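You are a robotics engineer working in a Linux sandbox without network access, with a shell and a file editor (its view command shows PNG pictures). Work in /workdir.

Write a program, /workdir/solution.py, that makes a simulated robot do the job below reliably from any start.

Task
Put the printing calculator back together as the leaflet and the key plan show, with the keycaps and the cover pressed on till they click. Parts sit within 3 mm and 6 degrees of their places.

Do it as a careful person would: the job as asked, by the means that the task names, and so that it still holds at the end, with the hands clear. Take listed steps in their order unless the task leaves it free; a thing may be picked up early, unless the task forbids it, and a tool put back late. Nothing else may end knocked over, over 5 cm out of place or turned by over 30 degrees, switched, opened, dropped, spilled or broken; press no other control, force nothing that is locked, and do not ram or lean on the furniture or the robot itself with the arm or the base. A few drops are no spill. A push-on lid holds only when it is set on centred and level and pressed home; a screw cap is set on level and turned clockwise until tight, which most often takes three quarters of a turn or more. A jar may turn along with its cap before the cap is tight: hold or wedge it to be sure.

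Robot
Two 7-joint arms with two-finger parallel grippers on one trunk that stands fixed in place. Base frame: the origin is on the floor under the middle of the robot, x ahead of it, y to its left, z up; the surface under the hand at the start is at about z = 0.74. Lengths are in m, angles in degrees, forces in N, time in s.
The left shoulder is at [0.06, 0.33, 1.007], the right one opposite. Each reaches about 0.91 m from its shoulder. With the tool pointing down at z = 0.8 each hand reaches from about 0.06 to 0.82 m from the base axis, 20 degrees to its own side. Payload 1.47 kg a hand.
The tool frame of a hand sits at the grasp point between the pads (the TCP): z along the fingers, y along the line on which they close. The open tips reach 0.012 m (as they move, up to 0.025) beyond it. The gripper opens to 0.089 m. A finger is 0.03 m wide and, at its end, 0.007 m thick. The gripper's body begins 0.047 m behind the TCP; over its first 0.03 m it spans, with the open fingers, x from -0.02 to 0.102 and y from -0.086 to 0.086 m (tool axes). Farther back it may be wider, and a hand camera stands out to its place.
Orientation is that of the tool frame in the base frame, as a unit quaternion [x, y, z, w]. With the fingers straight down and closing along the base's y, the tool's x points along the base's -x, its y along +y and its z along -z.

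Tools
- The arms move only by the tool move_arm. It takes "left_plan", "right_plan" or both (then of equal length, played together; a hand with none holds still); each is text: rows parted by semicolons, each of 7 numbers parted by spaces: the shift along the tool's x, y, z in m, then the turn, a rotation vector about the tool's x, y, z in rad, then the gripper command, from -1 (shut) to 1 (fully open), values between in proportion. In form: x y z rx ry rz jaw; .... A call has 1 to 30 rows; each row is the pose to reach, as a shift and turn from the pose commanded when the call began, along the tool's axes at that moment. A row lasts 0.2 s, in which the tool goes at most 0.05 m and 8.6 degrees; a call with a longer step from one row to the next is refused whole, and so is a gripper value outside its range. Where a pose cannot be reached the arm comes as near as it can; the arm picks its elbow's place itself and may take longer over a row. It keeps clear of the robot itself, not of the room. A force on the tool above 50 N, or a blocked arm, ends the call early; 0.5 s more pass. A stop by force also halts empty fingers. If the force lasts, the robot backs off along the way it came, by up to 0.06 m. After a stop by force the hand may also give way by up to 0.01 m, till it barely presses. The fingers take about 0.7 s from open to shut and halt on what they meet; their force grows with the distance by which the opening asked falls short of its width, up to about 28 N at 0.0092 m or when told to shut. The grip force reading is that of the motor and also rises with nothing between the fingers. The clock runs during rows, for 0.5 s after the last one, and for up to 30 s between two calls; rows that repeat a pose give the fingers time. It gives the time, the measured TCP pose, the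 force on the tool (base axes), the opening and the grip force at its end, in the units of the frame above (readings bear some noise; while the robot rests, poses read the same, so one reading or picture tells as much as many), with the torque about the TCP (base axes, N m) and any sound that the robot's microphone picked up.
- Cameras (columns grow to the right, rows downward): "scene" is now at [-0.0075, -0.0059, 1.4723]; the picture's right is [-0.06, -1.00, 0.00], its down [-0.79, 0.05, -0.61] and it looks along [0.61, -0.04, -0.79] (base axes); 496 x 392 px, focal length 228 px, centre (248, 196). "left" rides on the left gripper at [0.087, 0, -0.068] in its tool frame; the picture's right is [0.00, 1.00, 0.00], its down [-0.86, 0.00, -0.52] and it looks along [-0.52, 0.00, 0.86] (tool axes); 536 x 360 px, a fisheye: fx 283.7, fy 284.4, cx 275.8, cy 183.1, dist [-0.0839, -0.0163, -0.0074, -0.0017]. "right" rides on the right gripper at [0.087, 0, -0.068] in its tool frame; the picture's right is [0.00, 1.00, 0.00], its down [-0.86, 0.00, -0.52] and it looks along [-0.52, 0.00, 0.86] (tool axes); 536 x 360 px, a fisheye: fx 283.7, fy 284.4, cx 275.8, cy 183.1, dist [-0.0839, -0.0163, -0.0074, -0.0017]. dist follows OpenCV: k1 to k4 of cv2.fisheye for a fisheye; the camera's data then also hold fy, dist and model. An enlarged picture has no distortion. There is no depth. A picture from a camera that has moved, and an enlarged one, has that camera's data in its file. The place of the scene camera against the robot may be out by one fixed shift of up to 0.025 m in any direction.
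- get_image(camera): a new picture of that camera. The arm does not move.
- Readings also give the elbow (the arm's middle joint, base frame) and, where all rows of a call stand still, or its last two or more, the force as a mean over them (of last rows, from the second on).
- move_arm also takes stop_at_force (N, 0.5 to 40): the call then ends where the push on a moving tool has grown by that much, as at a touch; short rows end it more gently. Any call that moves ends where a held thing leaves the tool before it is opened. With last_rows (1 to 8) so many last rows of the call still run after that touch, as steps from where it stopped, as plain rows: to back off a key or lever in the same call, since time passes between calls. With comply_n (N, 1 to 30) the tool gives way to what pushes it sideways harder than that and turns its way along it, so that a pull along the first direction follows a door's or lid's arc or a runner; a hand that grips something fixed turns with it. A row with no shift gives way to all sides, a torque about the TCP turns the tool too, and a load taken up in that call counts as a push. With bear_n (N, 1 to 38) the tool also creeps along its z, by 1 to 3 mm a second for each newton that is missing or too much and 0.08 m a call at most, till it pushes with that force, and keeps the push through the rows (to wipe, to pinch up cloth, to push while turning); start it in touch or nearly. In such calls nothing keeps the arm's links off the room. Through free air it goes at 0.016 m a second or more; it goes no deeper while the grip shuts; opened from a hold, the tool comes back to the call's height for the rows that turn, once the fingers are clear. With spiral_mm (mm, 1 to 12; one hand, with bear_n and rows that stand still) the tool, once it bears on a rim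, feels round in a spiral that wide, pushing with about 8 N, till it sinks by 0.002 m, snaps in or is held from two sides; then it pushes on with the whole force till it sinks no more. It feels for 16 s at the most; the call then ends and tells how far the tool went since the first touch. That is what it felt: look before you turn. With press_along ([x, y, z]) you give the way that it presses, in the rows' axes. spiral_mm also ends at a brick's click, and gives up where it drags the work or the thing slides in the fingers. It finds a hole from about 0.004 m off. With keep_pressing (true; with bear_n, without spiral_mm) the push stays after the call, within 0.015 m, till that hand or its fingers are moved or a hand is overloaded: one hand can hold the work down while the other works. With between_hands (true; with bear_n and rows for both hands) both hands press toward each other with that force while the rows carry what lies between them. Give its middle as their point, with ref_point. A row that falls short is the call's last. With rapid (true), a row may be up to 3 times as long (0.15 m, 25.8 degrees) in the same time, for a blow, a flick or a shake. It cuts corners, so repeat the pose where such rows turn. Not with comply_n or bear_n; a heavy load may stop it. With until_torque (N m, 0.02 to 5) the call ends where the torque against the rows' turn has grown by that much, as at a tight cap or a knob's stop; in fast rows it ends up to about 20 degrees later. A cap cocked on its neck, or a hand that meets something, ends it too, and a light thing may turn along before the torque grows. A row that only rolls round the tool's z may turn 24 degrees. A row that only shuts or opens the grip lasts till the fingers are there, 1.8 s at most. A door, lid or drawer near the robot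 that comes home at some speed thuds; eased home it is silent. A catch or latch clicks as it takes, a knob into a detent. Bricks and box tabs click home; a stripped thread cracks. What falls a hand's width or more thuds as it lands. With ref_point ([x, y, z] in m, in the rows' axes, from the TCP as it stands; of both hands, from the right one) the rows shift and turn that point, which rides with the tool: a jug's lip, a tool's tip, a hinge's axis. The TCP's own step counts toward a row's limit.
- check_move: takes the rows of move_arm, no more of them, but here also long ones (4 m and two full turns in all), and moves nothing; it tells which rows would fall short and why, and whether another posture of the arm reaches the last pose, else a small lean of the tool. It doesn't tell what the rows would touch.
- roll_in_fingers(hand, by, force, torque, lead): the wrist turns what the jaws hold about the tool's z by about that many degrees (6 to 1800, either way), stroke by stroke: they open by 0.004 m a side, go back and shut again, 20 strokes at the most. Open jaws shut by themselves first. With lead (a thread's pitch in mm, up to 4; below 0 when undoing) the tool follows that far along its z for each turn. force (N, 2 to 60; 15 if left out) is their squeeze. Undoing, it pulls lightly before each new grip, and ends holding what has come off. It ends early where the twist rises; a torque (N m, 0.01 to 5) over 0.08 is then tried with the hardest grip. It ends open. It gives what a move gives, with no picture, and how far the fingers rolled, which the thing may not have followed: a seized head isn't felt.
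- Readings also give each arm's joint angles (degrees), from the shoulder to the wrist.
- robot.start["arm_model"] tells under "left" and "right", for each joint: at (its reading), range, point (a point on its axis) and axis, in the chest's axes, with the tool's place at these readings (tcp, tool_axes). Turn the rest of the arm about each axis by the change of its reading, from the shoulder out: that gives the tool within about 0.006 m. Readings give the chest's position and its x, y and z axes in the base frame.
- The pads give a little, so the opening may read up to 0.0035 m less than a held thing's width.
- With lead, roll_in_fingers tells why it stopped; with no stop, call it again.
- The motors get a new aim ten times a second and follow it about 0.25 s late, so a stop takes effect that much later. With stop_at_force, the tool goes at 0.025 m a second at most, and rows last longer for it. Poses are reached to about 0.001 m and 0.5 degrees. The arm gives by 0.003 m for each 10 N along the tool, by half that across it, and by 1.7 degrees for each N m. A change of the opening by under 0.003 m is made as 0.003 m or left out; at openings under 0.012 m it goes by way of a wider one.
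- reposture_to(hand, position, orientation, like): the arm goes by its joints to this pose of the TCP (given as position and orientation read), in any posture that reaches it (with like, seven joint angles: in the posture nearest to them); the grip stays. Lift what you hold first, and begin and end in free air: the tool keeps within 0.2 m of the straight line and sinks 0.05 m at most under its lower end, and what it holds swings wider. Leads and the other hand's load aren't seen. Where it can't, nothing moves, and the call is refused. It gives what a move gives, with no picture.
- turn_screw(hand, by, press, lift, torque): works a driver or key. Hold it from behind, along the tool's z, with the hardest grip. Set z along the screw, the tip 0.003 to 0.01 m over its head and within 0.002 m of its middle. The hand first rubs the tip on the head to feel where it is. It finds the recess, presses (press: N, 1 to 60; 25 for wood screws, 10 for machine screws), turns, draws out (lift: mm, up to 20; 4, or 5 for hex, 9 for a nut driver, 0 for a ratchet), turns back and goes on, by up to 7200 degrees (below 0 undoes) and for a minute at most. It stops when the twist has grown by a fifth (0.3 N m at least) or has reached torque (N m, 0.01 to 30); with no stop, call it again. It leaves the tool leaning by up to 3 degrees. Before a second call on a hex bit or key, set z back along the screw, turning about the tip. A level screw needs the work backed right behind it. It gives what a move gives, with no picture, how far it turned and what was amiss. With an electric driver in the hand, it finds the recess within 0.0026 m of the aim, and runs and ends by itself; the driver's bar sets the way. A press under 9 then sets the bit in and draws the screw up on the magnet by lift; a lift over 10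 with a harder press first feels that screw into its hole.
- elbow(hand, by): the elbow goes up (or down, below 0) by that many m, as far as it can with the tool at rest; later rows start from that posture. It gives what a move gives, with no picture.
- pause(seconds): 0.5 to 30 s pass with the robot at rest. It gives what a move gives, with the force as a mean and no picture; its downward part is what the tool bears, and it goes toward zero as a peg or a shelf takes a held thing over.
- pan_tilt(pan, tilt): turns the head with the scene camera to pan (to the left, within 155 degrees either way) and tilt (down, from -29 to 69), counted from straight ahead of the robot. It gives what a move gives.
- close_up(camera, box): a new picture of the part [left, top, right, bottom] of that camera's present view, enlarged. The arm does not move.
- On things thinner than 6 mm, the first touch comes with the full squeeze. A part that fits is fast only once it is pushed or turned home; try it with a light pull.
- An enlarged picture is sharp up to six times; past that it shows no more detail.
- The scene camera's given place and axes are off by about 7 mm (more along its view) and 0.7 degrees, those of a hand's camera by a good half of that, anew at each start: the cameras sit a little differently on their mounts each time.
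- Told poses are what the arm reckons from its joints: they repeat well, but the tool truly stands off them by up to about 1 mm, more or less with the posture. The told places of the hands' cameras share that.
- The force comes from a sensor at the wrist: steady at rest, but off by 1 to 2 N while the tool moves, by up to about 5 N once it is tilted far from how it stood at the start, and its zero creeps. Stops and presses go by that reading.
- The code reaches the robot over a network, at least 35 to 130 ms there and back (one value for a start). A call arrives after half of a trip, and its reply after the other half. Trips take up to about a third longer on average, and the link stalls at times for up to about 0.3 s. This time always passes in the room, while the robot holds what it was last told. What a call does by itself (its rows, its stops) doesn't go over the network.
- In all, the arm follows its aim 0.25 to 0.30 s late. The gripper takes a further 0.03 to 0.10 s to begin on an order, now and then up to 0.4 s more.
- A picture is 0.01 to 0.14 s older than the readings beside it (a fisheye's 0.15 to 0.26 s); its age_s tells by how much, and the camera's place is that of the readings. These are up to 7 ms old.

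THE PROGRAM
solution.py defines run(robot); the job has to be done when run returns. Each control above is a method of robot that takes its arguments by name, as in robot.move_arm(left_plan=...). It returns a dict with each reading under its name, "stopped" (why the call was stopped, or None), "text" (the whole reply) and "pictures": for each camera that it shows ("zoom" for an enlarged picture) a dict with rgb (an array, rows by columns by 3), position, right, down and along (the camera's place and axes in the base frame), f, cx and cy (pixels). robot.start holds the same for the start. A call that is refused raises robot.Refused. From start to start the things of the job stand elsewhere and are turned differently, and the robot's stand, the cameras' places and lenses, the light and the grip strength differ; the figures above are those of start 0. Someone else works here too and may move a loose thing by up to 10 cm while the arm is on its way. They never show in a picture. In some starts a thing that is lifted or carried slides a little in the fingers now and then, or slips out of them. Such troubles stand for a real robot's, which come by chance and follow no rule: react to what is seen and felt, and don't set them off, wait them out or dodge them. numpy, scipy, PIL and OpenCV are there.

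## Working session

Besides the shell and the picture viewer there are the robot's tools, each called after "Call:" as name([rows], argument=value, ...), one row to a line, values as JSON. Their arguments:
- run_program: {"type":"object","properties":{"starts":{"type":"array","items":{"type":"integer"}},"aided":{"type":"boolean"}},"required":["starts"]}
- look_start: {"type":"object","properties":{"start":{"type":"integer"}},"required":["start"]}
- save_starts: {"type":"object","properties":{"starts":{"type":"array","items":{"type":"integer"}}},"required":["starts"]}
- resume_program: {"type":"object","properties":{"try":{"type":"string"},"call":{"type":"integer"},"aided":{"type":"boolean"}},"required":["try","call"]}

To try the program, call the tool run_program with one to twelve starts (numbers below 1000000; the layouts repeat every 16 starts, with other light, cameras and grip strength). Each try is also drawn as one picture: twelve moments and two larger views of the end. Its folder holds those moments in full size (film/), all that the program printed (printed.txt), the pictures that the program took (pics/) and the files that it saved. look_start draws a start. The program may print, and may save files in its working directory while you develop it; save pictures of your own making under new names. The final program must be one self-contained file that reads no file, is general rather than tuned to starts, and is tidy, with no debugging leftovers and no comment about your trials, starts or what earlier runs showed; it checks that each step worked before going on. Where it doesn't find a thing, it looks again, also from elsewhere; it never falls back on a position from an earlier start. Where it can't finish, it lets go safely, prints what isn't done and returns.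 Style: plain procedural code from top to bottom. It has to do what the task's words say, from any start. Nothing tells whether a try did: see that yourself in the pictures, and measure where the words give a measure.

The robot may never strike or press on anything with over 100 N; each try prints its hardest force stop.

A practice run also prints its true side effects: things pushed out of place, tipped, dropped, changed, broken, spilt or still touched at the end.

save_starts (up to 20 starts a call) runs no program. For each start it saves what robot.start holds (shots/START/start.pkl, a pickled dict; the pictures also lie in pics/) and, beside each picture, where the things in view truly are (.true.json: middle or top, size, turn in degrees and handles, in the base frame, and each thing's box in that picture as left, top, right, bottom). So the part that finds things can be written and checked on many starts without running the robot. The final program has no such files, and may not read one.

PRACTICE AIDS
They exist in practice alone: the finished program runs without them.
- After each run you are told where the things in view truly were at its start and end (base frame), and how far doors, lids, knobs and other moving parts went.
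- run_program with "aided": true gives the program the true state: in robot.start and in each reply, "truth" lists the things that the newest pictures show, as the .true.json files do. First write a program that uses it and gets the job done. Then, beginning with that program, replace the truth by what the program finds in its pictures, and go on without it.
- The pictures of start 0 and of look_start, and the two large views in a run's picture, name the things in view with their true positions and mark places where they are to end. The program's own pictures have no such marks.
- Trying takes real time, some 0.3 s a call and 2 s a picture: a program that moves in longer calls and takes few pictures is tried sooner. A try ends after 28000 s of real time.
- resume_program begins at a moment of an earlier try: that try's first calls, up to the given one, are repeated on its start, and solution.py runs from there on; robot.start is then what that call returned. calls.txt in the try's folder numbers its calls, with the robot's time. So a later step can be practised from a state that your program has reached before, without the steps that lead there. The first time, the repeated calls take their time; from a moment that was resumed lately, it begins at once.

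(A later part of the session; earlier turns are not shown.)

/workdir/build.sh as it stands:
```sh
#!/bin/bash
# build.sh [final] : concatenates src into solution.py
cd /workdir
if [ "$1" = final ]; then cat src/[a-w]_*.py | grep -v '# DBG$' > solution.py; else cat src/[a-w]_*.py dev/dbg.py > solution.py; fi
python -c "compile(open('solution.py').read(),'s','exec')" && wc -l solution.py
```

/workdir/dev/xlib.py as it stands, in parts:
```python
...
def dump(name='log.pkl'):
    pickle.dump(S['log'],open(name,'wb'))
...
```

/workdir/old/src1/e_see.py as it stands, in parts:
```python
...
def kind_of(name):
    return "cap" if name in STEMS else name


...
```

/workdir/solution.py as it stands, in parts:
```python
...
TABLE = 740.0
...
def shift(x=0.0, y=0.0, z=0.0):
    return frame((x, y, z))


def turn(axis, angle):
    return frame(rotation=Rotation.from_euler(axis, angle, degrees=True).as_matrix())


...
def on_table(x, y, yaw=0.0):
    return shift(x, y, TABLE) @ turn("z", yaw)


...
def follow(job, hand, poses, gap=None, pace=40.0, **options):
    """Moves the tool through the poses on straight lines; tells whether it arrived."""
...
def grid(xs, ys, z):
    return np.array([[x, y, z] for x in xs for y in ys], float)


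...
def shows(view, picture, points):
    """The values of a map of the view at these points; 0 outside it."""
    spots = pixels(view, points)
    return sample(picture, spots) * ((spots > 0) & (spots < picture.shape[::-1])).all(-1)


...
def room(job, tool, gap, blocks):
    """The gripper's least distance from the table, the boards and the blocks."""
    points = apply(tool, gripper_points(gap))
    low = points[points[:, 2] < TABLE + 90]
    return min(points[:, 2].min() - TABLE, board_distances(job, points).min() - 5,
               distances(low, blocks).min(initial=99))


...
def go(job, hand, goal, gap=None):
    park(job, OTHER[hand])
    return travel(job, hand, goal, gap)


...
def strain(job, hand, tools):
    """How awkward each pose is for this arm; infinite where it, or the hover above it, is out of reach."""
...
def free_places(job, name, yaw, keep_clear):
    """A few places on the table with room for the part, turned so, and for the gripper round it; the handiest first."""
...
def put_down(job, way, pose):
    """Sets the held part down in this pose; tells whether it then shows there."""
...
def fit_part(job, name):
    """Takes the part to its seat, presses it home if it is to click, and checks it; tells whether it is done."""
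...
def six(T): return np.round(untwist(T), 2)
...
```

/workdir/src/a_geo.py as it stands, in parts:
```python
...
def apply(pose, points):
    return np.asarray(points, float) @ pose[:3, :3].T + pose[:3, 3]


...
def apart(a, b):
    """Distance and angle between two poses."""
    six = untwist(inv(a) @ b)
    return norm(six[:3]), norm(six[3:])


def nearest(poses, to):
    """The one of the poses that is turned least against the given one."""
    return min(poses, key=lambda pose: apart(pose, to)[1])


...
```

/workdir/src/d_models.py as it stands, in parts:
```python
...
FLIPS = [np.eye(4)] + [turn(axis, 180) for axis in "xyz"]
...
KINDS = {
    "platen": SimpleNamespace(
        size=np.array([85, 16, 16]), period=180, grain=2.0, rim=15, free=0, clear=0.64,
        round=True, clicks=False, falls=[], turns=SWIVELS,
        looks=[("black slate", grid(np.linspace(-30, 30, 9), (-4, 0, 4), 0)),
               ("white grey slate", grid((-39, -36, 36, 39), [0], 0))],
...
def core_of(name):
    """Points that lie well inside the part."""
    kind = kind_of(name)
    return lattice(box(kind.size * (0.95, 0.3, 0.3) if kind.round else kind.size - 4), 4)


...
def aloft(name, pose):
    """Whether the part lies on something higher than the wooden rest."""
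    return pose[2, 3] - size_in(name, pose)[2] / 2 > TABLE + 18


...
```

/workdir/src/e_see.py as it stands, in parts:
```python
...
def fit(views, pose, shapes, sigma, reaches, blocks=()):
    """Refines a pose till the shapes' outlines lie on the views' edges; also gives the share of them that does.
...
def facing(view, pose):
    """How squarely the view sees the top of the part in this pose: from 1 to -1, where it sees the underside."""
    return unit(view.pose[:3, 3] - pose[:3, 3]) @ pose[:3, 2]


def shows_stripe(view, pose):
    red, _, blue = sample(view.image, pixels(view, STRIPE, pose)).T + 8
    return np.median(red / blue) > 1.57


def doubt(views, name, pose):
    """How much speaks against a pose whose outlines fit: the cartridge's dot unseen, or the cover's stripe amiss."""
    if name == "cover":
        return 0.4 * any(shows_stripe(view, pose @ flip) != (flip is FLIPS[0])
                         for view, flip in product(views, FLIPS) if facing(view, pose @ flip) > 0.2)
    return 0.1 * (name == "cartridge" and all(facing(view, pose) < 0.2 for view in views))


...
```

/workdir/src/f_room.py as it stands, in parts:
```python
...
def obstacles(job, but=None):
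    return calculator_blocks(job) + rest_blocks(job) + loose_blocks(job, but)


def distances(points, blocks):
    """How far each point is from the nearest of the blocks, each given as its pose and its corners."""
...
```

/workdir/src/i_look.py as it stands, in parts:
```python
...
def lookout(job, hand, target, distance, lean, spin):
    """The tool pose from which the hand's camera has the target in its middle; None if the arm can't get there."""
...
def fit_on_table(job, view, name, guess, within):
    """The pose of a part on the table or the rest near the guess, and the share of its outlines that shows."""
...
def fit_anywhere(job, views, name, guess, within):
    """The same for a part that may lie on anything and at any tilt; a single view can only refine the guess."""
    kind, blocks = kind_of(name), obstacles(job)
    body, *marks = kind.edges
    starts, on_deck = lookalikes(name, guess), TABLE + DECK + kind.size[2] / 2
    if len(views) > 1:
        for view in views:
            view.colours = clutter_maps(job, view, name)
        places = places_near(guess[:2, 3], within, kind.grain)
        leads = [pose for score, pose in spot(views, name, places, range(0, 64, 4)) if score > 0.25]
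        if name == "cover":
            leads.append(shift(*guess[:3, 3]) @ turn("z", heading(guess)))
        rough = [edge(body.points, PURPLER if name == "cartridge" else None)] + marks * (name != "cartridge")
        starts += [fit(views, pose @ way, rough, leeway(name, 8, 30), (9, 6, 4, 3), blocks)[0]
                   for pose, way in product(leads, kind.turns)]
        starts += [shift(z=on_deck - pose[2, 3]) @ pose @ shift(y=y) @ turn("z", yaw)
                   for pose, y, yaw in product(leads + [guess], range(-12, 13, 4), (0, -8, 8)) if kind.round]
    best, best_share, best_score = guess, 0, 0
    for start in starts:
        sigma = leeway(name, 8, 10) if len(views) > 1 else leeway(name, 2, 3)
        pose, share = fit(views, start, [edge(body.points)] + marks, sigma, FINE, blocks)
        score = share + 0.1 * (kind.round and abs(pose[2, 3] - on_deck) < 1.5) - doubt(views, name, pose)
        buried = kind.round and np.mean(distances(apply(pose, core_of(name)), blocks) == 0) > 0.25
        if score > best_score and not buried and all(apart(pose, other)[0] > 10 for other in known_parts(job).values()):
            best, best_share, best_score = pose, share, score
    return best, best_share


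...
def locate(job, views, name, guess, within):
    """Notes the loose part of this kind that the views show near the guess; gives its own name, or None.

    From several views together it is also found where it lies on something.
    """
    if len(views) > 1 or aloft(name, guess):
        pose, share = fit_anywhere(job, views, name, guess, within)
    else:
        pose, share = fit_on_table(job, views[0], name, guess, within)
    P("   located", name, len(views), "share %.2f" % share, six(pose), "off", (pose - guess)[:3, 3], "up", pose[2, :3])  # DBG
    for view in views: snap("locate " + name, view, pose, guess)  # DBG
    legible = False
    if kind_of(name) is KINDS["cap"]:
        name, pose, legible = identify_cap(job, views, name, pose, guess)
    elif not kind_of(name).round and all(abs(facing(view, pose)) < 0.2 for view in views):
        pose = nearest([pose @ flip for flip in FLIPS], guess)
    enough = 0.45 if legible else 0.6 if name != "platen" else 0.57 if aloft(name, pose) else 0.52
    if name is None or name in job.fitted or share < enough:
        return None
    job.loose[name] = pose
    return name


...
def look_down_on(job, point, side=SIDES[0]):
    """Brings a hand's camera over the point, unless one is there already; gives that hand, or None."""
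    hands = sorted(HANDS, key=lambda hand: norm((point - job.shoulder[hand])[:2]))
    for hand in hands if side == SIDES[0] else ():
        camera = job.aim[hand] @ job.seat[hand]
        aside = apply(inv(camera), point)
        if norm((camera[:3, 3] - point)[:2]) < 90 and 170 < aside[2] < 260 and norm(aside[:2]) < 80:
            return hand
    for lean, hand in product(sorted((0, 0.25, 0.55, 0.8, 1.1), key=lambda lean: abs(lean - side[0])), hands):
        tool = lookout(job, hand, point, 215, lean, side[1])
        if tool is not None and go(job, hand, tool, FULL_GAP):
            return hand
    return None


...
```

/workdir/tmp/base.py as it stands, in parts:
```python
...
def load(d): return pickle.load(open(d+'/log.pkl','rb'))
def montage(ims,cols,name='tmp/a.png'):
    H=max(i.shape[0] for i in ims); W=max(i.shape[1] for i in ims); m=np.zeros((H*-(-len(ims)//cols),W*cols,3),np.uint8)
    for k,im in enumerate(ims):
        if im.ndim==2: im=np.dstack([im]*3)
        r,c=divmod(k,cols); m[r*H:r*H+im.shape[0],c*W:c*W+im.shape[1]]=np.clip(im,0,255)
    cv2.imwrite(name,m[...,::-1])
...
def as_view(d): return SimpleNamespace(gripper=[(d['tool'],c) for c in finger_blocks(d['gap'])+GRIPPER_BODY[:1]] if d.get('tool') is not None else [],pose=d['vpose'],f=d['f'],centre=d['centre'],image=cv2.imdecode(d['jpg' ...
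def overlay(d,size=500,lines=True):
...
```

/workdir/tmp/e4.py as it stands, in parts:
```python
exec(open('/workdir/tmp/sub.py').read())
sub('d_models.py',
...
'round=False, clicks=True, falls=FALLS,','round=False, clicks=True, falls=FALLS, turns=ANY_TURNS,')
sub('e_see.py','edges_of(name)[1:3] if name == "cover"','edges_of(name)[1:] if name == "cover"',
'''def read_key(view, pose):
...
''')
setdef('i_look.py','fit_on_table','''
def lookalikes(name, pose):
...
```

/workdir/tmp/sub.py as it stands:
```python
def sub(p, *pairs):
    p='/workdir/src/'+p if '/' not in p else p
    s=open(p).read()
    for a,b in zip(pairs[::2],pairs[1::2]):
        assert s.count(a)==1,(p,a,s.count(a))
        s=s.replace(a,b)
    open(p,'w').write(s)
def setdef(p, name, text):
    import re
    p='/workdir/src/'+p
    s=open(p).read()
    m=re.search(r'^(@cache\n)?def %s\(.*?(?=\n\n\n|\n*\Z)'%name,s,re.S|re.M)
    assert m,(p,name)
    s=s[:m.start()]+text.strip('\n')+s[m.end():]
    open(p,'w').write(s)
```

```bash
cd /workdir && cat > tmp/e1.py <<'EOF'
exec(open('/workdir/tmp/sub.py').read())
sub('i_look.py','''    elif not kind_of(name).round and all(abs(facing(view, pose)) < 0.2 for view in views):
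        pose = nearest([pose @ flip for flip in FLIPS], guess)
''','''    elif not kind_of(name).round and top_unseen(views, pose):
        pose = nearest([pose @ flip for flip in FLIPS if top_unseen(views, pose @ flip)], guess)
''')
sub('e_see.py','''def shows_stripe(view, pose):''','''def top_unseen(views, pose):
    return all(facing(view, pose) < 0.2 for view in views)


def shows_stripe(view, pose):''',
'''    return 0.1 * (name == "cartridge" and all(facing(view, pose) < 0.2 for view in views))''',
'''    return 0.1 * (name == "cartridge" and top_unseen(views, pose))''')
EOF
python tmp/e1.py && ./build.sh && cat tmp/c1.py | head -40; cat tmp/c2.py; ls tmp/c*.py
```

```text
1994 solution.py
exec(open('/workdir/tmp/base.py').read())
import json
def pic(run,n):
    d=json.load(open(f'runs/{run}/pics/{n}_zoom.json')); im=cv2.imread(f'runs/{run}/pics/{n}_zoom.png')[...,::-1]
    return SimpleNamespace(pose=camera_pose(d),f=d['f'],centre=np.array([d['cx'],d['cy']]),image=cv2.GaussianBlur(im.astype(np.float32),(0,0),0.8),gripper=[])
if __name__=='__main__':
    ims=[]
    for n in (253,258,262,267):
        v=pic('031_start117',n)
        best=(None,0)
        for x in range(730,790,8):
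            for y in range(-460,-400,8):
                p,s=fit([v],on_table(x,y,-100)@shift(z=14.3)@turn('x',180),[edge(COVER_BODY)],(8,8,8,2,2,10),(9,4,2,1,.5))
                if s>best[1]: best=(p,s)
        p=best[0]; print(n,best[1],six(p))
        # profile across the long walls at rim height
        ys=np.arange(-34,34.1,.5)
        prof=np.mean([sample(v.image,pixels(v,np.c_[np.full(len(ys),x),ys,np.full(len(ys),-14.3)],p))[:,1] for x in range(-40,41,10)],0)
        print(' y-',prof[:26].round().astype(int)); print(' y+',prof[::-1][:26].round().astype(int))
        xs=np.arange(-81,81.1,.5)
        prof=np.mean([sample(v.image,pixels(v,np.c_[xs,np.full(len(xs),y),np.full(len(xs),-14.3)],p))[:,1] for y in range(-15,16,5)],0)
        print(' x-',prof[:26].round().astype(int)); print(' x+',prof[::-1][:26].round().astype(int))
        cm=colour_maps(v.image); pts=grid(np.linspace(-60,60,9),(-12,0,12),-14)
        print({k:round(float(shows(v,m,apply(p,pts)).mean()),2) for k,m in cm.items()})
exec(open('/workdir/tmp/c1.py').read().split("if __name__")[0])
def P(*a): pass
res=[]
part=int(sys.argv[1])
for run,n,d,j in pickle.load(open('tmp/covers.pkl','rb'))[part::2]:
    j.loose={}
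    if aloft('cover',d['pose']): continue
    v=as_view(d); t=time.time()
    flip=d['extra']@turn('z',180)
    p2,s2=fit_on_table(j,v,'cover',flip,20)
    res.append((s2,*apart(p2,d['pose'])))
    if max(apart(p2,d['pose']))>2.5: print(run,n,np.round(res[-1],2),p2[2,:3],'%.1fs'%(time.time()-t),flush=True)
print(len(res),np.percentile(res,[0,10,50,90,100],axis=0))
if part:
    for n in (253,258,262,267):
        v=pic('031_start117',n); j.rest=None; j.calculator=on_table(585,-103,-92)
        p,s=fit_on_table(j,v,'cover',on_table(745,-415,-100)@shift(z=14.3),20); print(n,s,p[:3,3],heading(p),p[2,:3])
tmp/c1.py
tmp/c2.py
tmp/c3.py
tmp/c4.py
tmp/c5.py
tmp/c6.py
```

```bash
cd /workdir && cat > tmp/c7.py <<'EOF'
exec(open('/workdir/tmp/c1.py').read().split("if __name__")[0])
def P(*a): pass
from itertools import groupby
data=pickle.load(open('tmp/covers2.pkl','rb')); part=int(sys.argv[1])
groups=[list(g) for k,g in groupby(data,key=lambda e:(e[0],e[2]['pose'].tobytes()))]
def f(p): return '%s %s'%(p[:3,3].round().astype(int),p[2,:3].round(2)+0)
gs=[g for g in groups if len(g)>1]
print(len(gs))
for g in gs[part::2][:14]:
    run,n,d,j=g[0]; j.loose={}
    vs=[as_view(e[2]) for e in g]; t=time.time()
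    p,s=fit_anywhere(j,vs,'cover',d['extra'],20)
    print(run[9:],[e[1] for e in g],'guess',f(d['extra']),'| %.2f'%s,f(p),'doubt',doubt(vs,'cover',p),'turn %d'%apart(p,d['extra'])[1],'%.1fs'%(time.time()-t),flush=True)
EOF
(timeout 500 python tmp/c7.py 0 > tmp/o0.txt &  timeout 500 python tmp/c7.py 1 > tmp/o1.txt; wait); cat tmp/o0.txt tmp/o1.txt
```

```text
42
1 [44, 45, 46, 47] guess [ 688 -413  754] [0. 0. 1.] | 0.00 [ 688 -413  754] [0. 0. 1.] doubt 0.4 turn 0 11.7s
1 [61, 62, 63, 64] guess [546 -77 789] [0. 0. 1.] | 0.45 [567 -93 791] [-0.06  0.93 -0.37] doubt 0.0 turn 165 13.0s
1 [79, 80, 81, 82] guess [ 619 -125  789] [0. 0. 1.] | 0.35 [ 622 -111  759] [ 0.03 -0.04 -1.  ] doubt 0.0 turn 177 13.1s
1 [96, 97, 98, 99] guess [597 -76 789] [0. 0. 1.] | 0.52 [589 -60 755] [-0.02  0.01 -1.  ] doubt 0.0 turn 179 16.1s
1 [112, 113, 114, 115] guess [ 680 -103  789] [0. 0. 1.] | 0.50 [ 688 -114  756] [ 0.02 -0.83 -0.55] doubt 0.0 turn 125 16.3s
1 [131, 132, 133, 134] guess [ 637 -401  754] [0. 0. 1.] | 0.00 [ 637 -401  754] [0. 0. 1.] doubt 0.4 turn 0 17.6s
2 [30, 31, 32, 33] guess [ 607 -503  754] [0. 0. 1.] | 0.40 [ 607 -505  754] [ 0.03  0.5  -0.86] doubt 0.4 turn 177 11.9s
2 [47, 48, 49, 50] guess [513  -9 789] [0. 0. 1.] | 0.59 [508 -12 748] [ 0.04 -0.6  -0.8 ] doubt 0.0 turn 144 16.8s
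2 [64, 65, 66, 67] guess [609  36 789] [0. 0. 1.] | 0.50 [607  31 784] [ 0.02 -0.27 -0.96] doubt 0.0 turn 164 16.6s
2 [81, 82, 83, 84] guess [585 -12 789] [0. 0. 1.] | 0.51 [583 -10 799] [-0.01  0.05 -1.  ] doubt 0.0 turn 179 16.7s
2 [98, 99, 100, 101] guess [594   3 789] [0. 0. 1.] | 0.49 [582  20 800] [ 0.01 -0.46 -0.89] doubt 0.0 turn 153 15.9s
2 [114, 115, 116, 117] guess [522  27 789] [0. 0. 1.] | 0.66 [509  10 752] [ 0.    0.91 -0.42] doubt 0.0 turn 135 15.5s
2 [138, 139, 140, 141] guess [ 751 -203  754] [0. 0. 1.] | 0.00 [ 751 -203  754] [0. 0. 1.] doubt 0.4 turn 0 11.5s
2 [163, 164, 165, 166] guess [ 577 -515  754] [0. 0. 1.] | 0.23 [ 559 -511  811] [-0.02  0.83  0.55] doubt 0.0 turn 156 16.9s
42
1 [53, 54, 55, 56] guess [ 626 -104  789] [0. 0. 1.] | 0.36 [ 624 -109  762] [-0.08  0.72 -0.69] doubt 0.0 turn 134 15.8s
1 [70, 71, 72, 73] guess [606 -70 789] [0. 0. 1.] | 0.53 [610 -62 755] [ 0.   -0.47 -0.88] doubt 0.0 turn 178 12.0s
1 [87, 88, 89, 90] guess [ 518 -127  789] [0. 0. 1.] | 0.76 [ 503 -114  754] [ 0.   -0.86 -0.5 ] doubt 0.0 turn 120 13.7s
1 [104, 105, 106, 107] guess [ 533 -118  789] [0. 0. 1.] | 0.53 [ 553 -117  757] [ 0.   -0.01 -1.  ] doubt 0.0 turn 179 16.3s
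1 [122, 123, 124, 125] guess [730 -47 754] [0. 0. 1.] | 0.29 [727 -50 758] [-0.09  0.18  0.98] doubt 0.0 turn 179 16.0s
1 [146, 147, 148, 149] guess [ 634 -362  754] [0. 0. 1.] | 0.00 [ 634 -362  754] [0. 0. 1.] doubt 0.4 turn 0 11.5s
2 [39, 40, 41, 42] guess [588   6 789] [0. 0. 1.] | 0.55 [583  23 793] [-0.02 -0.35 -0.94] doubt 0.0 turn 159 16.4s
2 [55, 56, 57, 58] guess [684  -3 789] [0. 0. 1.] | 0.57 [689  -6 785] [-0.02  0.56 -0.83] doubt 0.0 turn 145 17.1s
2 [72, 73, 74, 75] guess [663 -18 789] [0. 0. 1.] | 0.47 [648 -16 757] [ 0.09 -0.12 -0.99] doubt 0.0 turn 171 16.7s
2 [89, 90, 91, 92] guess [678  -9 789] [0. 0. 1.] | 0.46 [677  -5 790] [-0.07 -0.5  -0.86] doubt 0.0 turn 175 16.3s
2 [106, 107, 108, 109] guess [672  -9 789] [0. 0. 1.] | 0.41 [656   3 756] [-0.1   0.86 -0.49] doubt 0.0 turn 119 15.8s
2 [125, 126, 127, 128] guess [736 -47 754] [0. 0. 1.] | 0.49 [714 -28 755] [-0.03 -0.88 -0.48] doubt 0.0 turn 119 16.3s
2 [151, 152, 153, 154] guess [ 577 -509  754] [0. 0. 1.] | 0.23 [ 579 -489  814] [-0.01  0.84  0.54] doubt 0.0 turn 58 16.6s
2 [173, 174, 175, 176] guess [ 601 -503  754] [0. 0. 1.] | 0.00 [ 601 -503  754] [0. 0. 1.] doubt 0.4 turn 0 17.1s
```

```bash
cd /workdir && cat tmp/v.py && python tmp/v.py 4 400 032_start1:44,45,46,47 032_start2:30,31,32,33 032_start7:34,35,36,37
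```

```text
# v.py cols size run:n,n,n run:n ...
exec(open('/workdir/tmp/base.py').read())
ims=[]
for a in sys.argv[3:]:
    r,ns=a.split(':'); V=views(r); ims+=[overlay(V[int(n)],int(sys.argv[2])) for n in ns.split(',')]
montage(ims,int(sys.argv[1]))
```

View /workdir/tmp/a.png

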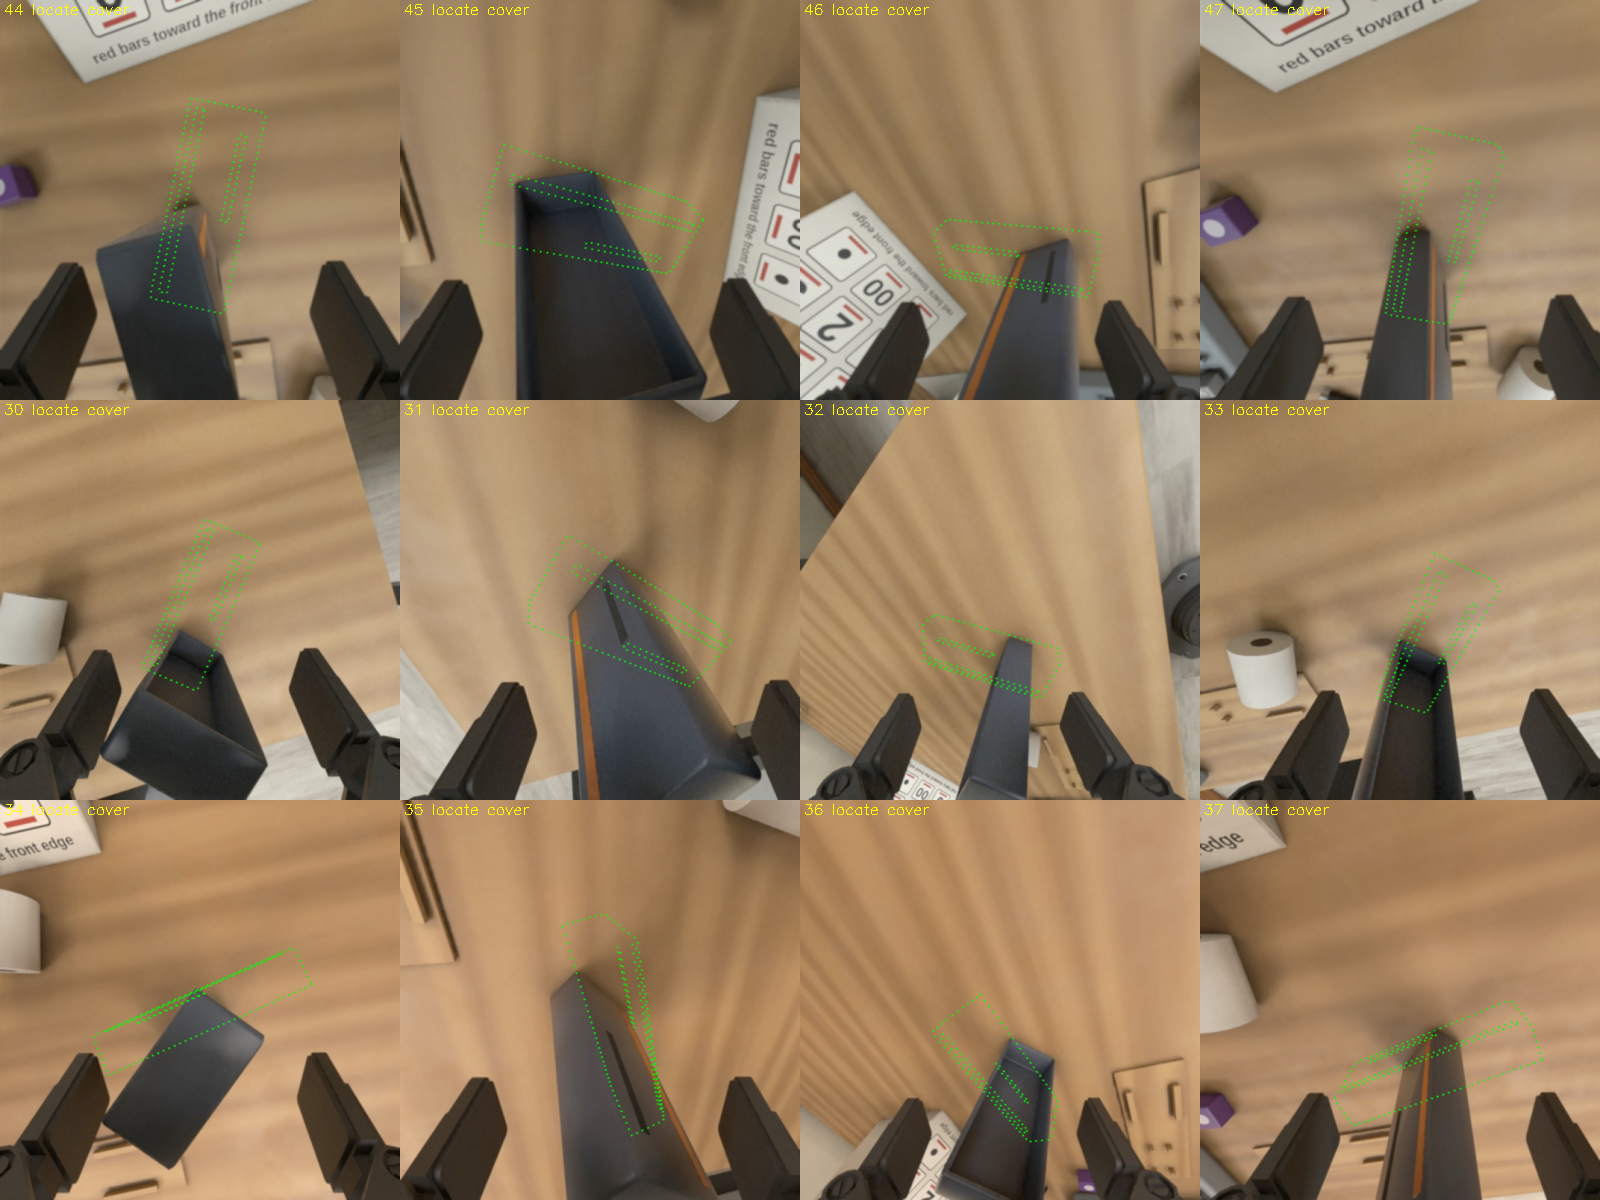

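```bash
cd /workdir && cat > tmp/e1.py <<'EOF'
exec(open('/workdir/tmp/sub.py').read())
sub('i_look.py','''        buried = kind.round and np.mean(distances(apply(pose, core_of(name)), blocks) == 0) > 0.25
''','''        buried = np.mean(distances(apply(pose, core_of(name)), blocks) == 0) > (0.25 if kind.round else 0.6)
''','''        tool = lookout(job, hand, point, 215, lean, side[1])''','''        tool = lookout(job, hand, point, max(215, job.tallest + 155), lean, side[1])''')
EOF
python tmp/e1.py && ./build.sh && (timeout 560 python tmp/c2.py 0 > tmp/o0.txt &  timeout 560 python tmp/c2.py 1 > tmp/o1.txt; wait); cat tmp/o0.txt tmp/o1.txt
```

```text
1994 solution.py
030_start97 6 [  1.    11.39 179.98] [-0. -0.  1.] 0.6s
74 [[  0.85   0.     0.  ]
 [  0.89   0.01   0.  ]
 [  0.97   0.03   0.01]
 [  1.     0.19   0.03]
 [  1.    11.39 179.98]]
73 [[0.23 0.   0.  ]
 [0.88 0.01 0.  ]
 [0.94 0.03 0.01]
 [1.   0.53 0.03]
 [1.   1.9  0.1 ]]
253 0.9190751445086706 [ 756.35 -403.22  753.89] -101.39049841433444 [-0.  0. -1.]
258 0.33031674208144796 [ 761.29 -415.44  754.29] 93.58301824712093 [ 0.  0. -1.]
262 0.58 [ 766.13 -394.97  754.36] 82.1547697378277 [ 0. -0. -1.]
267 0.5406976744186046 [ 747.63 -420.1   754.25] -101.32462827281371 [ 0.  0. -1.]
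```

```bash
cd /workdir && cat > tmp/c8.py <<'EOF'
exec(open('/workdir/tmp/c1.py').read().split("if __name__")[0])
def P(*a): pass
ims=[]
data=pickle.load(open('tmp/covers.pkl','rb'))
for k,(run,n,d,j) in enumerate(data):
    j.loose={}
    if aloft('cover',d['pose']): continue
    v=as_view(d)
    p,s=fit([v],d['pose'],KINDS['cover'].edges,(2,2,1,1,1,2),(1.5,.8,.5),obstacles(j))
    if s<0.8 or (run,n)==('030_start97',6) or doubt([v],'cover',d['pose']):
        p2,s2=fit_on_table(j,v,'cover',d['extra'],20)
        print(run,n,'%.2f'%s,doubt([v],'cover',d['pose']),'-> %.2f'%s2,np.round(apart(p2,d['pose']),1))
        ims+=[overlay(d,400),overlay(dict(d,pose=p2),400)]
montage(ims,4)
EOF
timeout 500 python tmp/c8.py
```

```text
029_start90 32 0.21 0.0 -> 0.23 [0.8 0. ]
030_start97 6 0.37 0.0 -> 1.00 [ 11.4 180. ]
```

View /workdir/tmp/a.png

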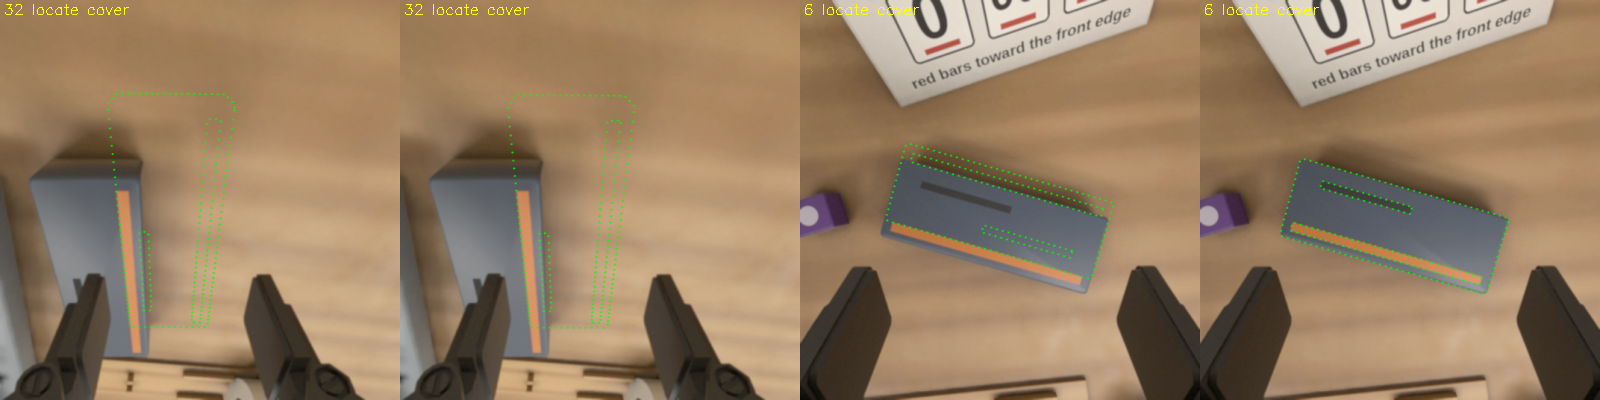

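```bash
cd /workdir && cat > tmp/e1.py <<'EOF'
exec(open('/workdir/tmp/sub.py').read())
sub('i_look.py','''    enough = 0.45 if legible else 0.6 if name != "platen" else 0.57 if aloft(name, pose) else 0.52
''','''    enough = {"cover": 0.65, "platen": 0.57 if aloft("platen", pose) else 0.52}.get(name, 0.45 if legible else 0.6)
''')
EOF
python tmp/e1.py
cat > dev/x26.py <<'EOF'


# test: the cover is let fall on purpose, tilted, on the open table, by a board, or over the calculator or the rest
_put_on = put_on
DROP = {'n': 0}
def put_on(job, way):
    if way.name == 'cover' and DROP['n'] < 1:
        DROP['n'] += 1
        mode = DROP['mode']; rng = DROP['rng']
        for _ in range(5000):
            yaw = rng.uniform(0, 360)
            if mode == 'free':
                places = free_places(job, 'cover', yaw, [])
                if not places: continue
                place = places[rng.integers(len(places))]
            elif mode == 'board':
                place = np.array([rng.uniform(500, 800), rng.uniform(-500, 500), TABLE])
                ends = apply(on_table(*place[:2], yaw), grid((-75, 0, 75), [0], 0))
                d = shows(job.map, job.map.to_boards, ends)
                if not (45 < d.min() and d.max() < 85) or distances(ends + (0, 0, 5), obstacles(job)).min() < 60: continue
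            elif mode == 'calc':
                place = apply(job.calculator, (rng.uniform(-90, 90), rng.uniform(-120, 120), 0))
            else:
                place = apply(job.rest, (rng.uniform(-100, 100), rng.uniform(-50, 50), 0))
            roll, pitch, z = rng.choice([-1, 1]) * rng.uniform(*((45, 70) if mode != 'calc' else (0, 60))), rng.uniform(-12, 12), rng.uniform(110, 150)
            pose = on_table(*place[:2], yaw) @ shift(z=z) @ turn('y', pitch) @ turn('x', roll)
            tool = pose @ inv(way.held)
            if strain(job, way.hand, tool) < 12 and room(job, tool, 89, obstacles(job)) > 10: break
        else:
            P('NO PLACE', mode); return _put_on(job, way)
        go(job, way.hand, tool)
        follow(job, way.hand, [], 89); job.robot.pause(seconds=1)
        follow(job, way.hand, [shift(z=40) @ job.aim[way.hand]], pace=15); follow(job, way.hand, [], 0)
        P('DROPPED', mode, place, 'yaw %.0f roll %.0f pitch %.0f z %.0f' % (yaw, roll, pitch, z))
        return False
    return _put_on(job, way)
_press_home = press_home
def assemble(job):
    DROP['rng'] = np.random.default_rng(int(job.calculator[0, 3] * 1000))
    for mode in MODES:
        DROP.update(n=0, mode=mode)
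        last = mode == MODES[-1]
        global put_on, _put_on, sits_right, press_home
        if not last:
            keep = _put_on, sits_right, press_home
            def fake(job, way):
                P('RECOVERED', mode); put_down(job, way, way.start); return True
            _put_on, sits_right, press_home = fake, lambda *a, **k: True, lambda *a: True
        ok = fit_part(job, 'cover')
        if not last: _put_on, sits_right, press_home = keep
        if not ok:
            P('GAVE UP', mode, 'cover' in job.loose and (six(job.loose['cover']), job.loose['cover'][2, :3]))
            if 'cover' in job.loose:
                with open('stuck.pkl', 'ab') as f: _pk.dump(dict(name='cover', loose=dict(job.loose), fitted=list(job.fitted), calculator=job.calculator), f)
            return
    job.fitted.append('cover'); P('DONE')
MODES = ['free', 'board', 'rest', 'calc']
EOF
./build.sh && cat dev/x26.py >> solution.py && python -c "compile(open('solution.py').read(),'s','exec')"
```

```text
1994 solution.py
```

Call:
run_program(starts=[0,1,2,5,7,8])

```text
start 0: the program ran to its end; ended at 810 s after 494 calls; force stops 0; side effects: none; picture: runs/033_start0/film.png
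truly, at the start (base frame, m): printing calculator middle [0.545, 0.0, 0.765], turned -90.0 degrees; platen roller middle [0.523, -0.156, 0.751], turned 69.0 degrees; ink cartridge middle [0.618, -0.264, 0.751], turned 113.0 degrees; tally roll middle [0.467, -0.415, 0.764], turned 0.0 degrees; number keycap middle [0.457, 0.298, 0.747], turned -180.0 degrees; number keycap middle [0.551, 0.42, 0.747], turned -39.0 degrees; number keycap middle [0.43, 0.252, 0.747], turned 34.0 degrees; number keycap middle [0.518, 0.298, 0.747], turned 9.0 degrees; number keycap middle [0.408, 0.169, 0.747], turned -5.0 degrees; number keycap middle [0.595, 0.123, 0.747], turned 92.0 degrees; number keycap middle [0.438, 0.211, 0.747], turned 115.0 degrees; number keycap middle [0.385, 0.076, 0.747], turned -138.0 degrees; number keycap middle [0.713, 0.088, 0.747], turned -178.0 degrees; number keycap middle [0.535, 0.245, 0.747], turned 59.0 degrees; number keycap middle [0.646, 0.147, 0.747], turned -52.0 degrees; number keycap middle [0.57, 0.197, 0.747], turned -78.0 degrees
truly, at the end (base frame, m): printing calculator middle [0.545, 0.0, 0.765], turned -90.0 degrees; platen roller middle [0.523, -0.155, 0.751], turned 71.0 degrees; ink cartridge middle [0.618, -0.264, 0.751], turned 113.0 degrees; tally roll middle [0.467, -0.415, 0.764], turned 0.0 degrees; number keycap middle [0.457, 0.298, 0.747], turned -180.0 degrees; number keycap middle [0.551, 0.42, 0.747], turned -39.0 degrees; number keycap middle [0.43, 0.252, 0.747], turned 34.0 degrees; number keycap middle [0.518, 0.298, 0.747], turned 9.0 degrees; number keycap middle [0.408, 0.169, 0.747], turned -5.0 degrees; number keycap middle [0.595, 0.123, 0.747], turned 92.0 degrees; number keycap middle [0.438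, 0.211, 0.747], turned 115.0 degrees; number keycap middle [0.385, 0.076, 0.747], turned -138.0 degrees; number keycap middle [0.713, 0.088, 0.747], turned -178.0 degrees; number keycap middle [0.535, 0.245, 0.747], turned 59.0 degrees; number keycap middle [0.646, 0.147, 0.747], turned -52.0 degrees; number keycap middle [0.57, 0.197, 0.747], turned -78.0 degrees
Not fitted: platen, cartridge, roll, 7, 8, 9, 4, 5, 6, 1, 2, 3, 0, 00, .

start 1: the program ran to its end; ended at 929 s after 545 calls; force stops 0; side effects: none; picture: runs/033_start1/film.png
truly, at the start (base frame, m): printing calculator middle [0.594, -0.117, 0.765], turned -92.0 degrees; platen roller middle [0.46, -0.278, 0.748], turned 48.0 degrees; ink cartridge middle [0.724, -0.261, 0.751], turned -169.0 degrees; tally roll middle [0.504, -0.488, 0.764], turned 156.0 degrees; number keycap middle [0.704, 0.012, 0.747], turned -15.0 degrees; number keycap middle [0.513, 0.071, 0.747], turned -88.0 degrees; number keycap middle [0.654, 0.326, 0.747], turned 57.0 degrees; number keycap middle [0.567, 0.074, 0.747], turned 33.0 degrees; number keycap middle [0.583, 0.228, 0.747], turned -75.0 degrees; number keycap middle [0.431, -0.079, 0.747], turned 34.0 degrees; number keycap middle [0.648, 0.033, 0.747], turned 87.0 degrees; number keycap middle [0.684, 0.109, 0.747], turned -71.0 degrees; number keycap middle [0.57, 0.119, 0.747], turned -123.0 degrees; number keycap middle [0.621, 0.276, 0.747], turned 169.0 degrees; number keycap middle [0.682, 0.174, 0.747], turned -45.0 degrees; number keycap middle [0.552, 0.164, 0.747], turned -156.0 degrees
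truly, at the end (base frame, m): printing calculator middle [0.594, -0.117, 0.765], turned -92.0 degrees; platen roller middle [0.447, -0.25, 0.748], turned 36.0 degrees; ink cartridge middle [0.724, -0.261, 0.751], turned -169.0 degrees; tally roll middle [0.504, -0.488, 0.764], turned 156.0 degrees; number keycap middle [0.704, 0.012, 0.747], turned -15.0 degrees; number keycap middle [0.513, 0.071, 0.747], turned -88.0 degrees; number keycap middle [0.567, 0.074, 0.747], turned 33.0 degrees; number keycap middle [0.583, 0.228, 0.747], turned -75.0 degrees; number keycap middle [0.431, -0.079, 0.747], turned 34.0 degrees; number keycap middle [0.648, 0.033, 0.747], turned 87.0 degrees; number keycap middle [0.684, 0.109, 0.747], turned -71.0 degrees; number keycap middle [0.57, 0.119, 0.747], turned -123.0 degrees; number keycap middle [0.621, 0.276, 0.747], turned 169.0 degrees; number keycap middle [0.682, 0.174, 0.747], turned -45.0 degrees; number keycap middle [0.552, 0.164, 0.747], turned -156.0 degrees; printer cover middle [0.625, -0.119, 0.785], turned -92.0 degrees
Not fitted: platen, cartridge, roll, 7, 8, 9, 4, 5, 6, 1, 2, 3, 0, 00, .

start 2: the program ran to its end; ended at 820 s after 493 calls; force stops 0; side effects: none; picture: runs/033_start2/film.png
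truly, at the start (base frame, m): printing calculator middle [0.602, -0.012, 0.765], turned -90.0 degrees; platen roller middle [0.732, -0.197, 0.748], turned -49.0 degrees; ink cartridge middle [0.775, 0.093, 0.751], turned -179.0 degrees; tally roll middle [0.633, -0.356, 0.766], turned -28.0 degrees; number keycap middle [0.469, 0.299, 0.747], turned 69.0 degrees; number keycap middle [0.626, 0.112, 0.747], turned -21.0 degrees; number keycap middle [0.594, 0.216, 0.747], turned 135.0 degrees; number keycap middle [0.68, 0.202, 0.747], turned 133.0 degrees; number keycap middle [0.542, 0.154, 0.747], turned -19.0 degrees; number keycap middle [0.543, 0.196, 0.747], turned -71.0 degrees; number keycap middle [0.806, 0.193, 0.747], turned 77.0 degrees; number keycap middle [0.697, 0.275, 0.747], turned 166.0 degrees; number keycap middle [0.808, 0.148, 0.747], turned 102.0 degrees; number keycap middle [0.696, 0.122, 0.747], turned 86.0 degrees; number keycap middle [0.608, 0.263, 0.747], turned 89.0 degrees; number keycap middle [0.65, 0.347, 0.747], turned 19.0 degrees
truly, at the end (base frame, m): printing calculator middle [0.602, -0.012, 0.765], turned -90.0 degrees; platen roller middle [0.732, -0.197, 0.748], turned -49.0 degrees; ink cartridge middle [0.775, 0.093, 0.751], turned -179.0 degrees; tally roll middle [0.633, -0.356, 0.766], turned -29.0 degrees; number keycap middle [0.469, 0.299, 0.747], turned 69.0 degrees; number keycap middle [0.626, 0.112, 0.747], turned -21.0 degrees; number keycap middle [0.594, 0.216, 0.747], turned 135.0 degrees; number keycap middle [0.68, 0.202, 0.747], turned 133.0 degrees; number keycap middle [0.542, 0.154, 0.747], turned -19.0 degrees; number keycap middle [0.543, 0.196, 0.747], turned -71.0 degrees; number keycap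 middle [0.806, 0.193, 0.747], turned 77.0 degrees; number keycap middle [0.697, 0.275, 0.747], turned 166.0 degrees; number keycap middle [0.808, 0.148, 0.747], turned 102.0 degrees; number keycap middle [0.696, 0.122, 0.747], turned 86.0 degrees; number keycap middle [0.608, 0.263, 0.747], turned 89.0 degrees; number keycap middle [0.65, 0.347, 0.747], turned 19.0 degrees
Not fitted: platen, cartridge, roll, 7, 8, 9, 4, 5, 6, 1, 2, 3, 0, 00, .

start 5: the program ran to its end; ended at 1335 s after 739 calls; force stops 0; side effects: none; picture: runs/033_start5/film.png
truly, at the start (base frame, m): printing calculator middle [0.585, -0.103, 0.765], turned -92.0 degrees; platen roller middle [0.398, -0.011, 0.748], turned 83.0 degrees; ink cartridge middle [0.504, -0.501, 0.751], turned -139.0 degrees; tally roll middle [0.591, -0.25, 0.764], turned -27.0 degrees; number keycap middle [0.537, 0.032, 0.747], turned 138.0 degrees; number keycap middle [0.53, 0.111, 0.747], turned 172.0 degrees; number keycap middle [0.486, 0.048, 0.747], turned 28.0 degrees; number keycap middle [0.398, 0.339, 0.747], turned -19.0 degrees; number keycap middle [0.659, 0.114, 0.747], turned -121.0 degrees; number keycap middle [0.416, 0.146, 0.747], turned -137.0 degrees; number keycap middle [0.533, 0.244, 0.747], turned 177.0 degrees; number keycap middle [0.456, 0.24, 0.747], turned -42.0 degrees; number keycap middle [0.412, -0.096, 0.747], turned -127.0 degrees; number keycap middle [0.672, 0.281, 0.747], turned 141.0 degrees; number keycap middle [0.672, 0.185, 0.747], turned -132.0 degrees; number keycap middle [0.374, 0.082, 0.747], turned 160.0 degrees
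truly, at the end (base frame, m): printing calculator middle [0.585, -0.103, 0.765], turned -92.0 degrees; platen roller middle [0.398, -0.011, 0.748], turned 83.0 degrees; ink cartridge middle [0.504, -0.501, 0.751], turned -139.0 degrees; tally roll middle [0.599, -0.234, 0.764], turned -27.0 degrees; number keycap middle [0.537, 0.032, 0.747], turned 138.0 degrees; number keycap middle [0.53, 0.111, 0.747], turned 172.0 degrees; number keycap middle [0.486, 0.048, 0.747], turned 28.0 degrees; number keycap middle [0.398, 0.339, 0.747], turned -19.0 degrees; number keycap middle [0.659, 0.114, 0.747], turned -121.0 degrees; number keycap middle [0.416, 0.146, 0.747], turned -137.0 degrees; number keycap middle [0.533, 0.244, 0.747], turned 177.0 degrees; number keycap middle [0.456, 0.24, 0.747], turned -42.0 degrees; number keycap middle [0.412, -0.096, 0.747], turned -127.0 degrees; number keycap middle [0.672, 0.281, 0.747], turned 141.0 degrees; number keycap middle [0.672, 0.185, 0.747], turned -132.0 degrees; number keycap middle [0.374, 0.082, 0.747], turned 160.0 degrees
Not fitted: platen, cartridge, roll, 7, 8, 9, 4, 5, 6, 1, 2, 3, 0, 00, .

start 7: the program ran to its end; ended at 1008 s after 589 calls; force stops 0; side effects: none; picture: runs/033_start7/film.png
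truly, at the start (base frame, m): printing calculator middle [0.515, -0.059, 0.765], turned -94.0 degrees; platen roller middle [0.696, -0.147, 0.748], turned -122.0 degrees; ink cartridge middle [0.592, -0.205, 0.751], turned 81.0 degrees; tally roll middle [0.712, -0.306, 0.764], turned 167.0 degrees; number keycap middle [0.463, 0.064, 0.747], turned 62.0 degrees; number keycap middle [0.507, 0.066, 0.747], turned -137.0 degrees; number keycap middle [0.625, 0.212, 0.747], turned 132.0 degrees; number keycap middle [0.566, 0.234, 0.747], turned -42.0 degrees; number keycap middle [0.705, -0.024, 0.747], turned -104.0 degrees; number keycap middle [0.529, 0.183, 0.747], turned 172.0 degrees; number keycap middle [0.575, 0.179, 0.747], turned 155.0 degrees; number keycap middle [0.557, 0.071, 0.747], turned 71.0 degrees; number keycap middle [0.356, -0.064, 0.747], turned 130.0 degrees; number keycap middle [0.458, 0.287, 0.747], turned -84.0 degrees; number keycap middle [0.619, 0.321, 0.747], turned -28.0 degrees; number keycap middle [0.419, 0.113, 0.747], turned -147.0 degrees
truly, at the end (base frame, m): printing calculator middle [0.515, -0.059, 0.765], turned -94.0 degrees; platen roller middle [0.696, -0.147, 0.748], turned -122.0 degrees; ink cartridge middle [0.592, -0.205, 0.751], turned 81.0 degrees; tally roll middle [0.712, -0.306, 0.764], turned 167.0 degrees; number keycap middle [0.463, 0.064, 0.747], turned 62.0 degrees; number keycap middle [0.507, 0.066, 0.747], turned -137.0 degrees; number keycap middle [0.607, 0.228, 0.747], turned 104.0 degrees; number keycap middle [0.566, 0.234, 0.747], turned -42.0 degrees; number keycap middle [0.705, -0.024, 0.747], turned -104.0 degrees; number keycap middle [0.529, 0.183, 0.747], turned 172.0 degrees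; number keycap middle [0.575, 0.179, 0.747], turned 155.0 degrees; number keycap middle [0.557, 0.071, 0.747], turned 71.0 degrees; number keycap middle [0.356, -0.064, 0.747], turned 130.0 degrees; number keycap middle [0.458, 0.287, 0.747], turned -84.0 degrees; number keycap middle [0.619, 0.321, 0.747], turned -28.0 degrees; number keycap middle [0.419, 0.113, 0.747], turned -147.0 degrees
Not fitted: platen, cartridge, roll, 7, 8, 9, 4, 5, 6, 1, 2, 3, 0, 00, .

start 8: the program ran to its end; ended at 1495 s after 817 calls; force stops 0; side effects: none; picture: runs/033_start8/film.png
truly, at the start (base frame, m): printing calculator middle [0.556, -0.075, 0.765], turned -92.0 degrees; platen roller middle [0.503, -0.423, 0.75], turned 105.0 degrees; ink cartridge middle [0.403, -0.341, 0.751], turned -148.0 degrees; tally roll middle [0.445, -0.234, 0.766], turned 163.0 degrees; number keycap middle [0.41, 0.298, 0.747], turned 148.0 degrees; number keycap middle [0.529, 0.081, 0.747], turned -136.0 degrees; number keycap middle [0.653, 0.071, 0.747], turned -164.0 degrees; number keycap middle [0.522, 0.281, 0.747], turned -146.0 degrees; number keycap middle [0.479, 0.22, 0.747], turned 127.0 degrees; number keycap middle [0.618, 0.25, 0.747], turned 68.0 degrees; number keycap middle [0.564, 0.161, 0.747], turned 44.0 degrees; number keycap middle [0.589, 0.389, 0.747], turned 41.0 degrees; number keycap middle [0.611, 0.138, 0.747], turned -82.0 degrees; number keycap middle [0.378, -0.042, 0.747], turned -148.0 degrees; number keycap middle [0.58, 0.282, 0.747], turned 82.0 degrees; number keycap middle [0.385, 0.025, 0.747], turned -43.0 degrees
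truly, at the end (base frame, m): printing calculator middle [0.556, -0.075, 0.765], turned -92.0 degrees; platen roller middle [0.503, -0.423, 0.75], turned 105.0 degrees; ink cartridge middle [0.403, -0.341, 0.751], turned -148.0 degrees; tally roll middle [0.437, -0.25, 0.764], turned 163.0 degrees; number keycap middle [0.41, 0.298, 0.747], turned 148.0 degrees; number keycap middle [0.529, 0.081, 0.747], turned -136.0 degrees; number keycap middle [0.653, 0.071, 0.747], turned -164.0 degrees; number keycap middle [0.522, 0.281, 0.747], turned -146.0 degrees; number keycap middle [0.479, 0.22, 0.747], turned 127.0 degrees; number keycap middle [0.618, 0.25, 0.747], turned 68.0 degrees; number keycap middle [0.564, 0.161, 0.747], turned 44.0 degrees; number keycap middle [0.589, 0.389, 0.747], turned 41.0 degrees; number keycap middle [0.611, 0.138, 0.747], turned -82.0 degrees; number keycap middle [0.378, -0.042, 0.747], turned -148.0 degrees; number keycap middle [0.58, 0.282, 0.747], turned 82.0 degrees; number keycap middle [0.385, 0.025, 0.747], turned -43.0 degrees
Not fitted: platen, cartridge, cover, roll, 7, 8, 9, 4, 5, 6, 1, 2, 3, 0, 00, .
```

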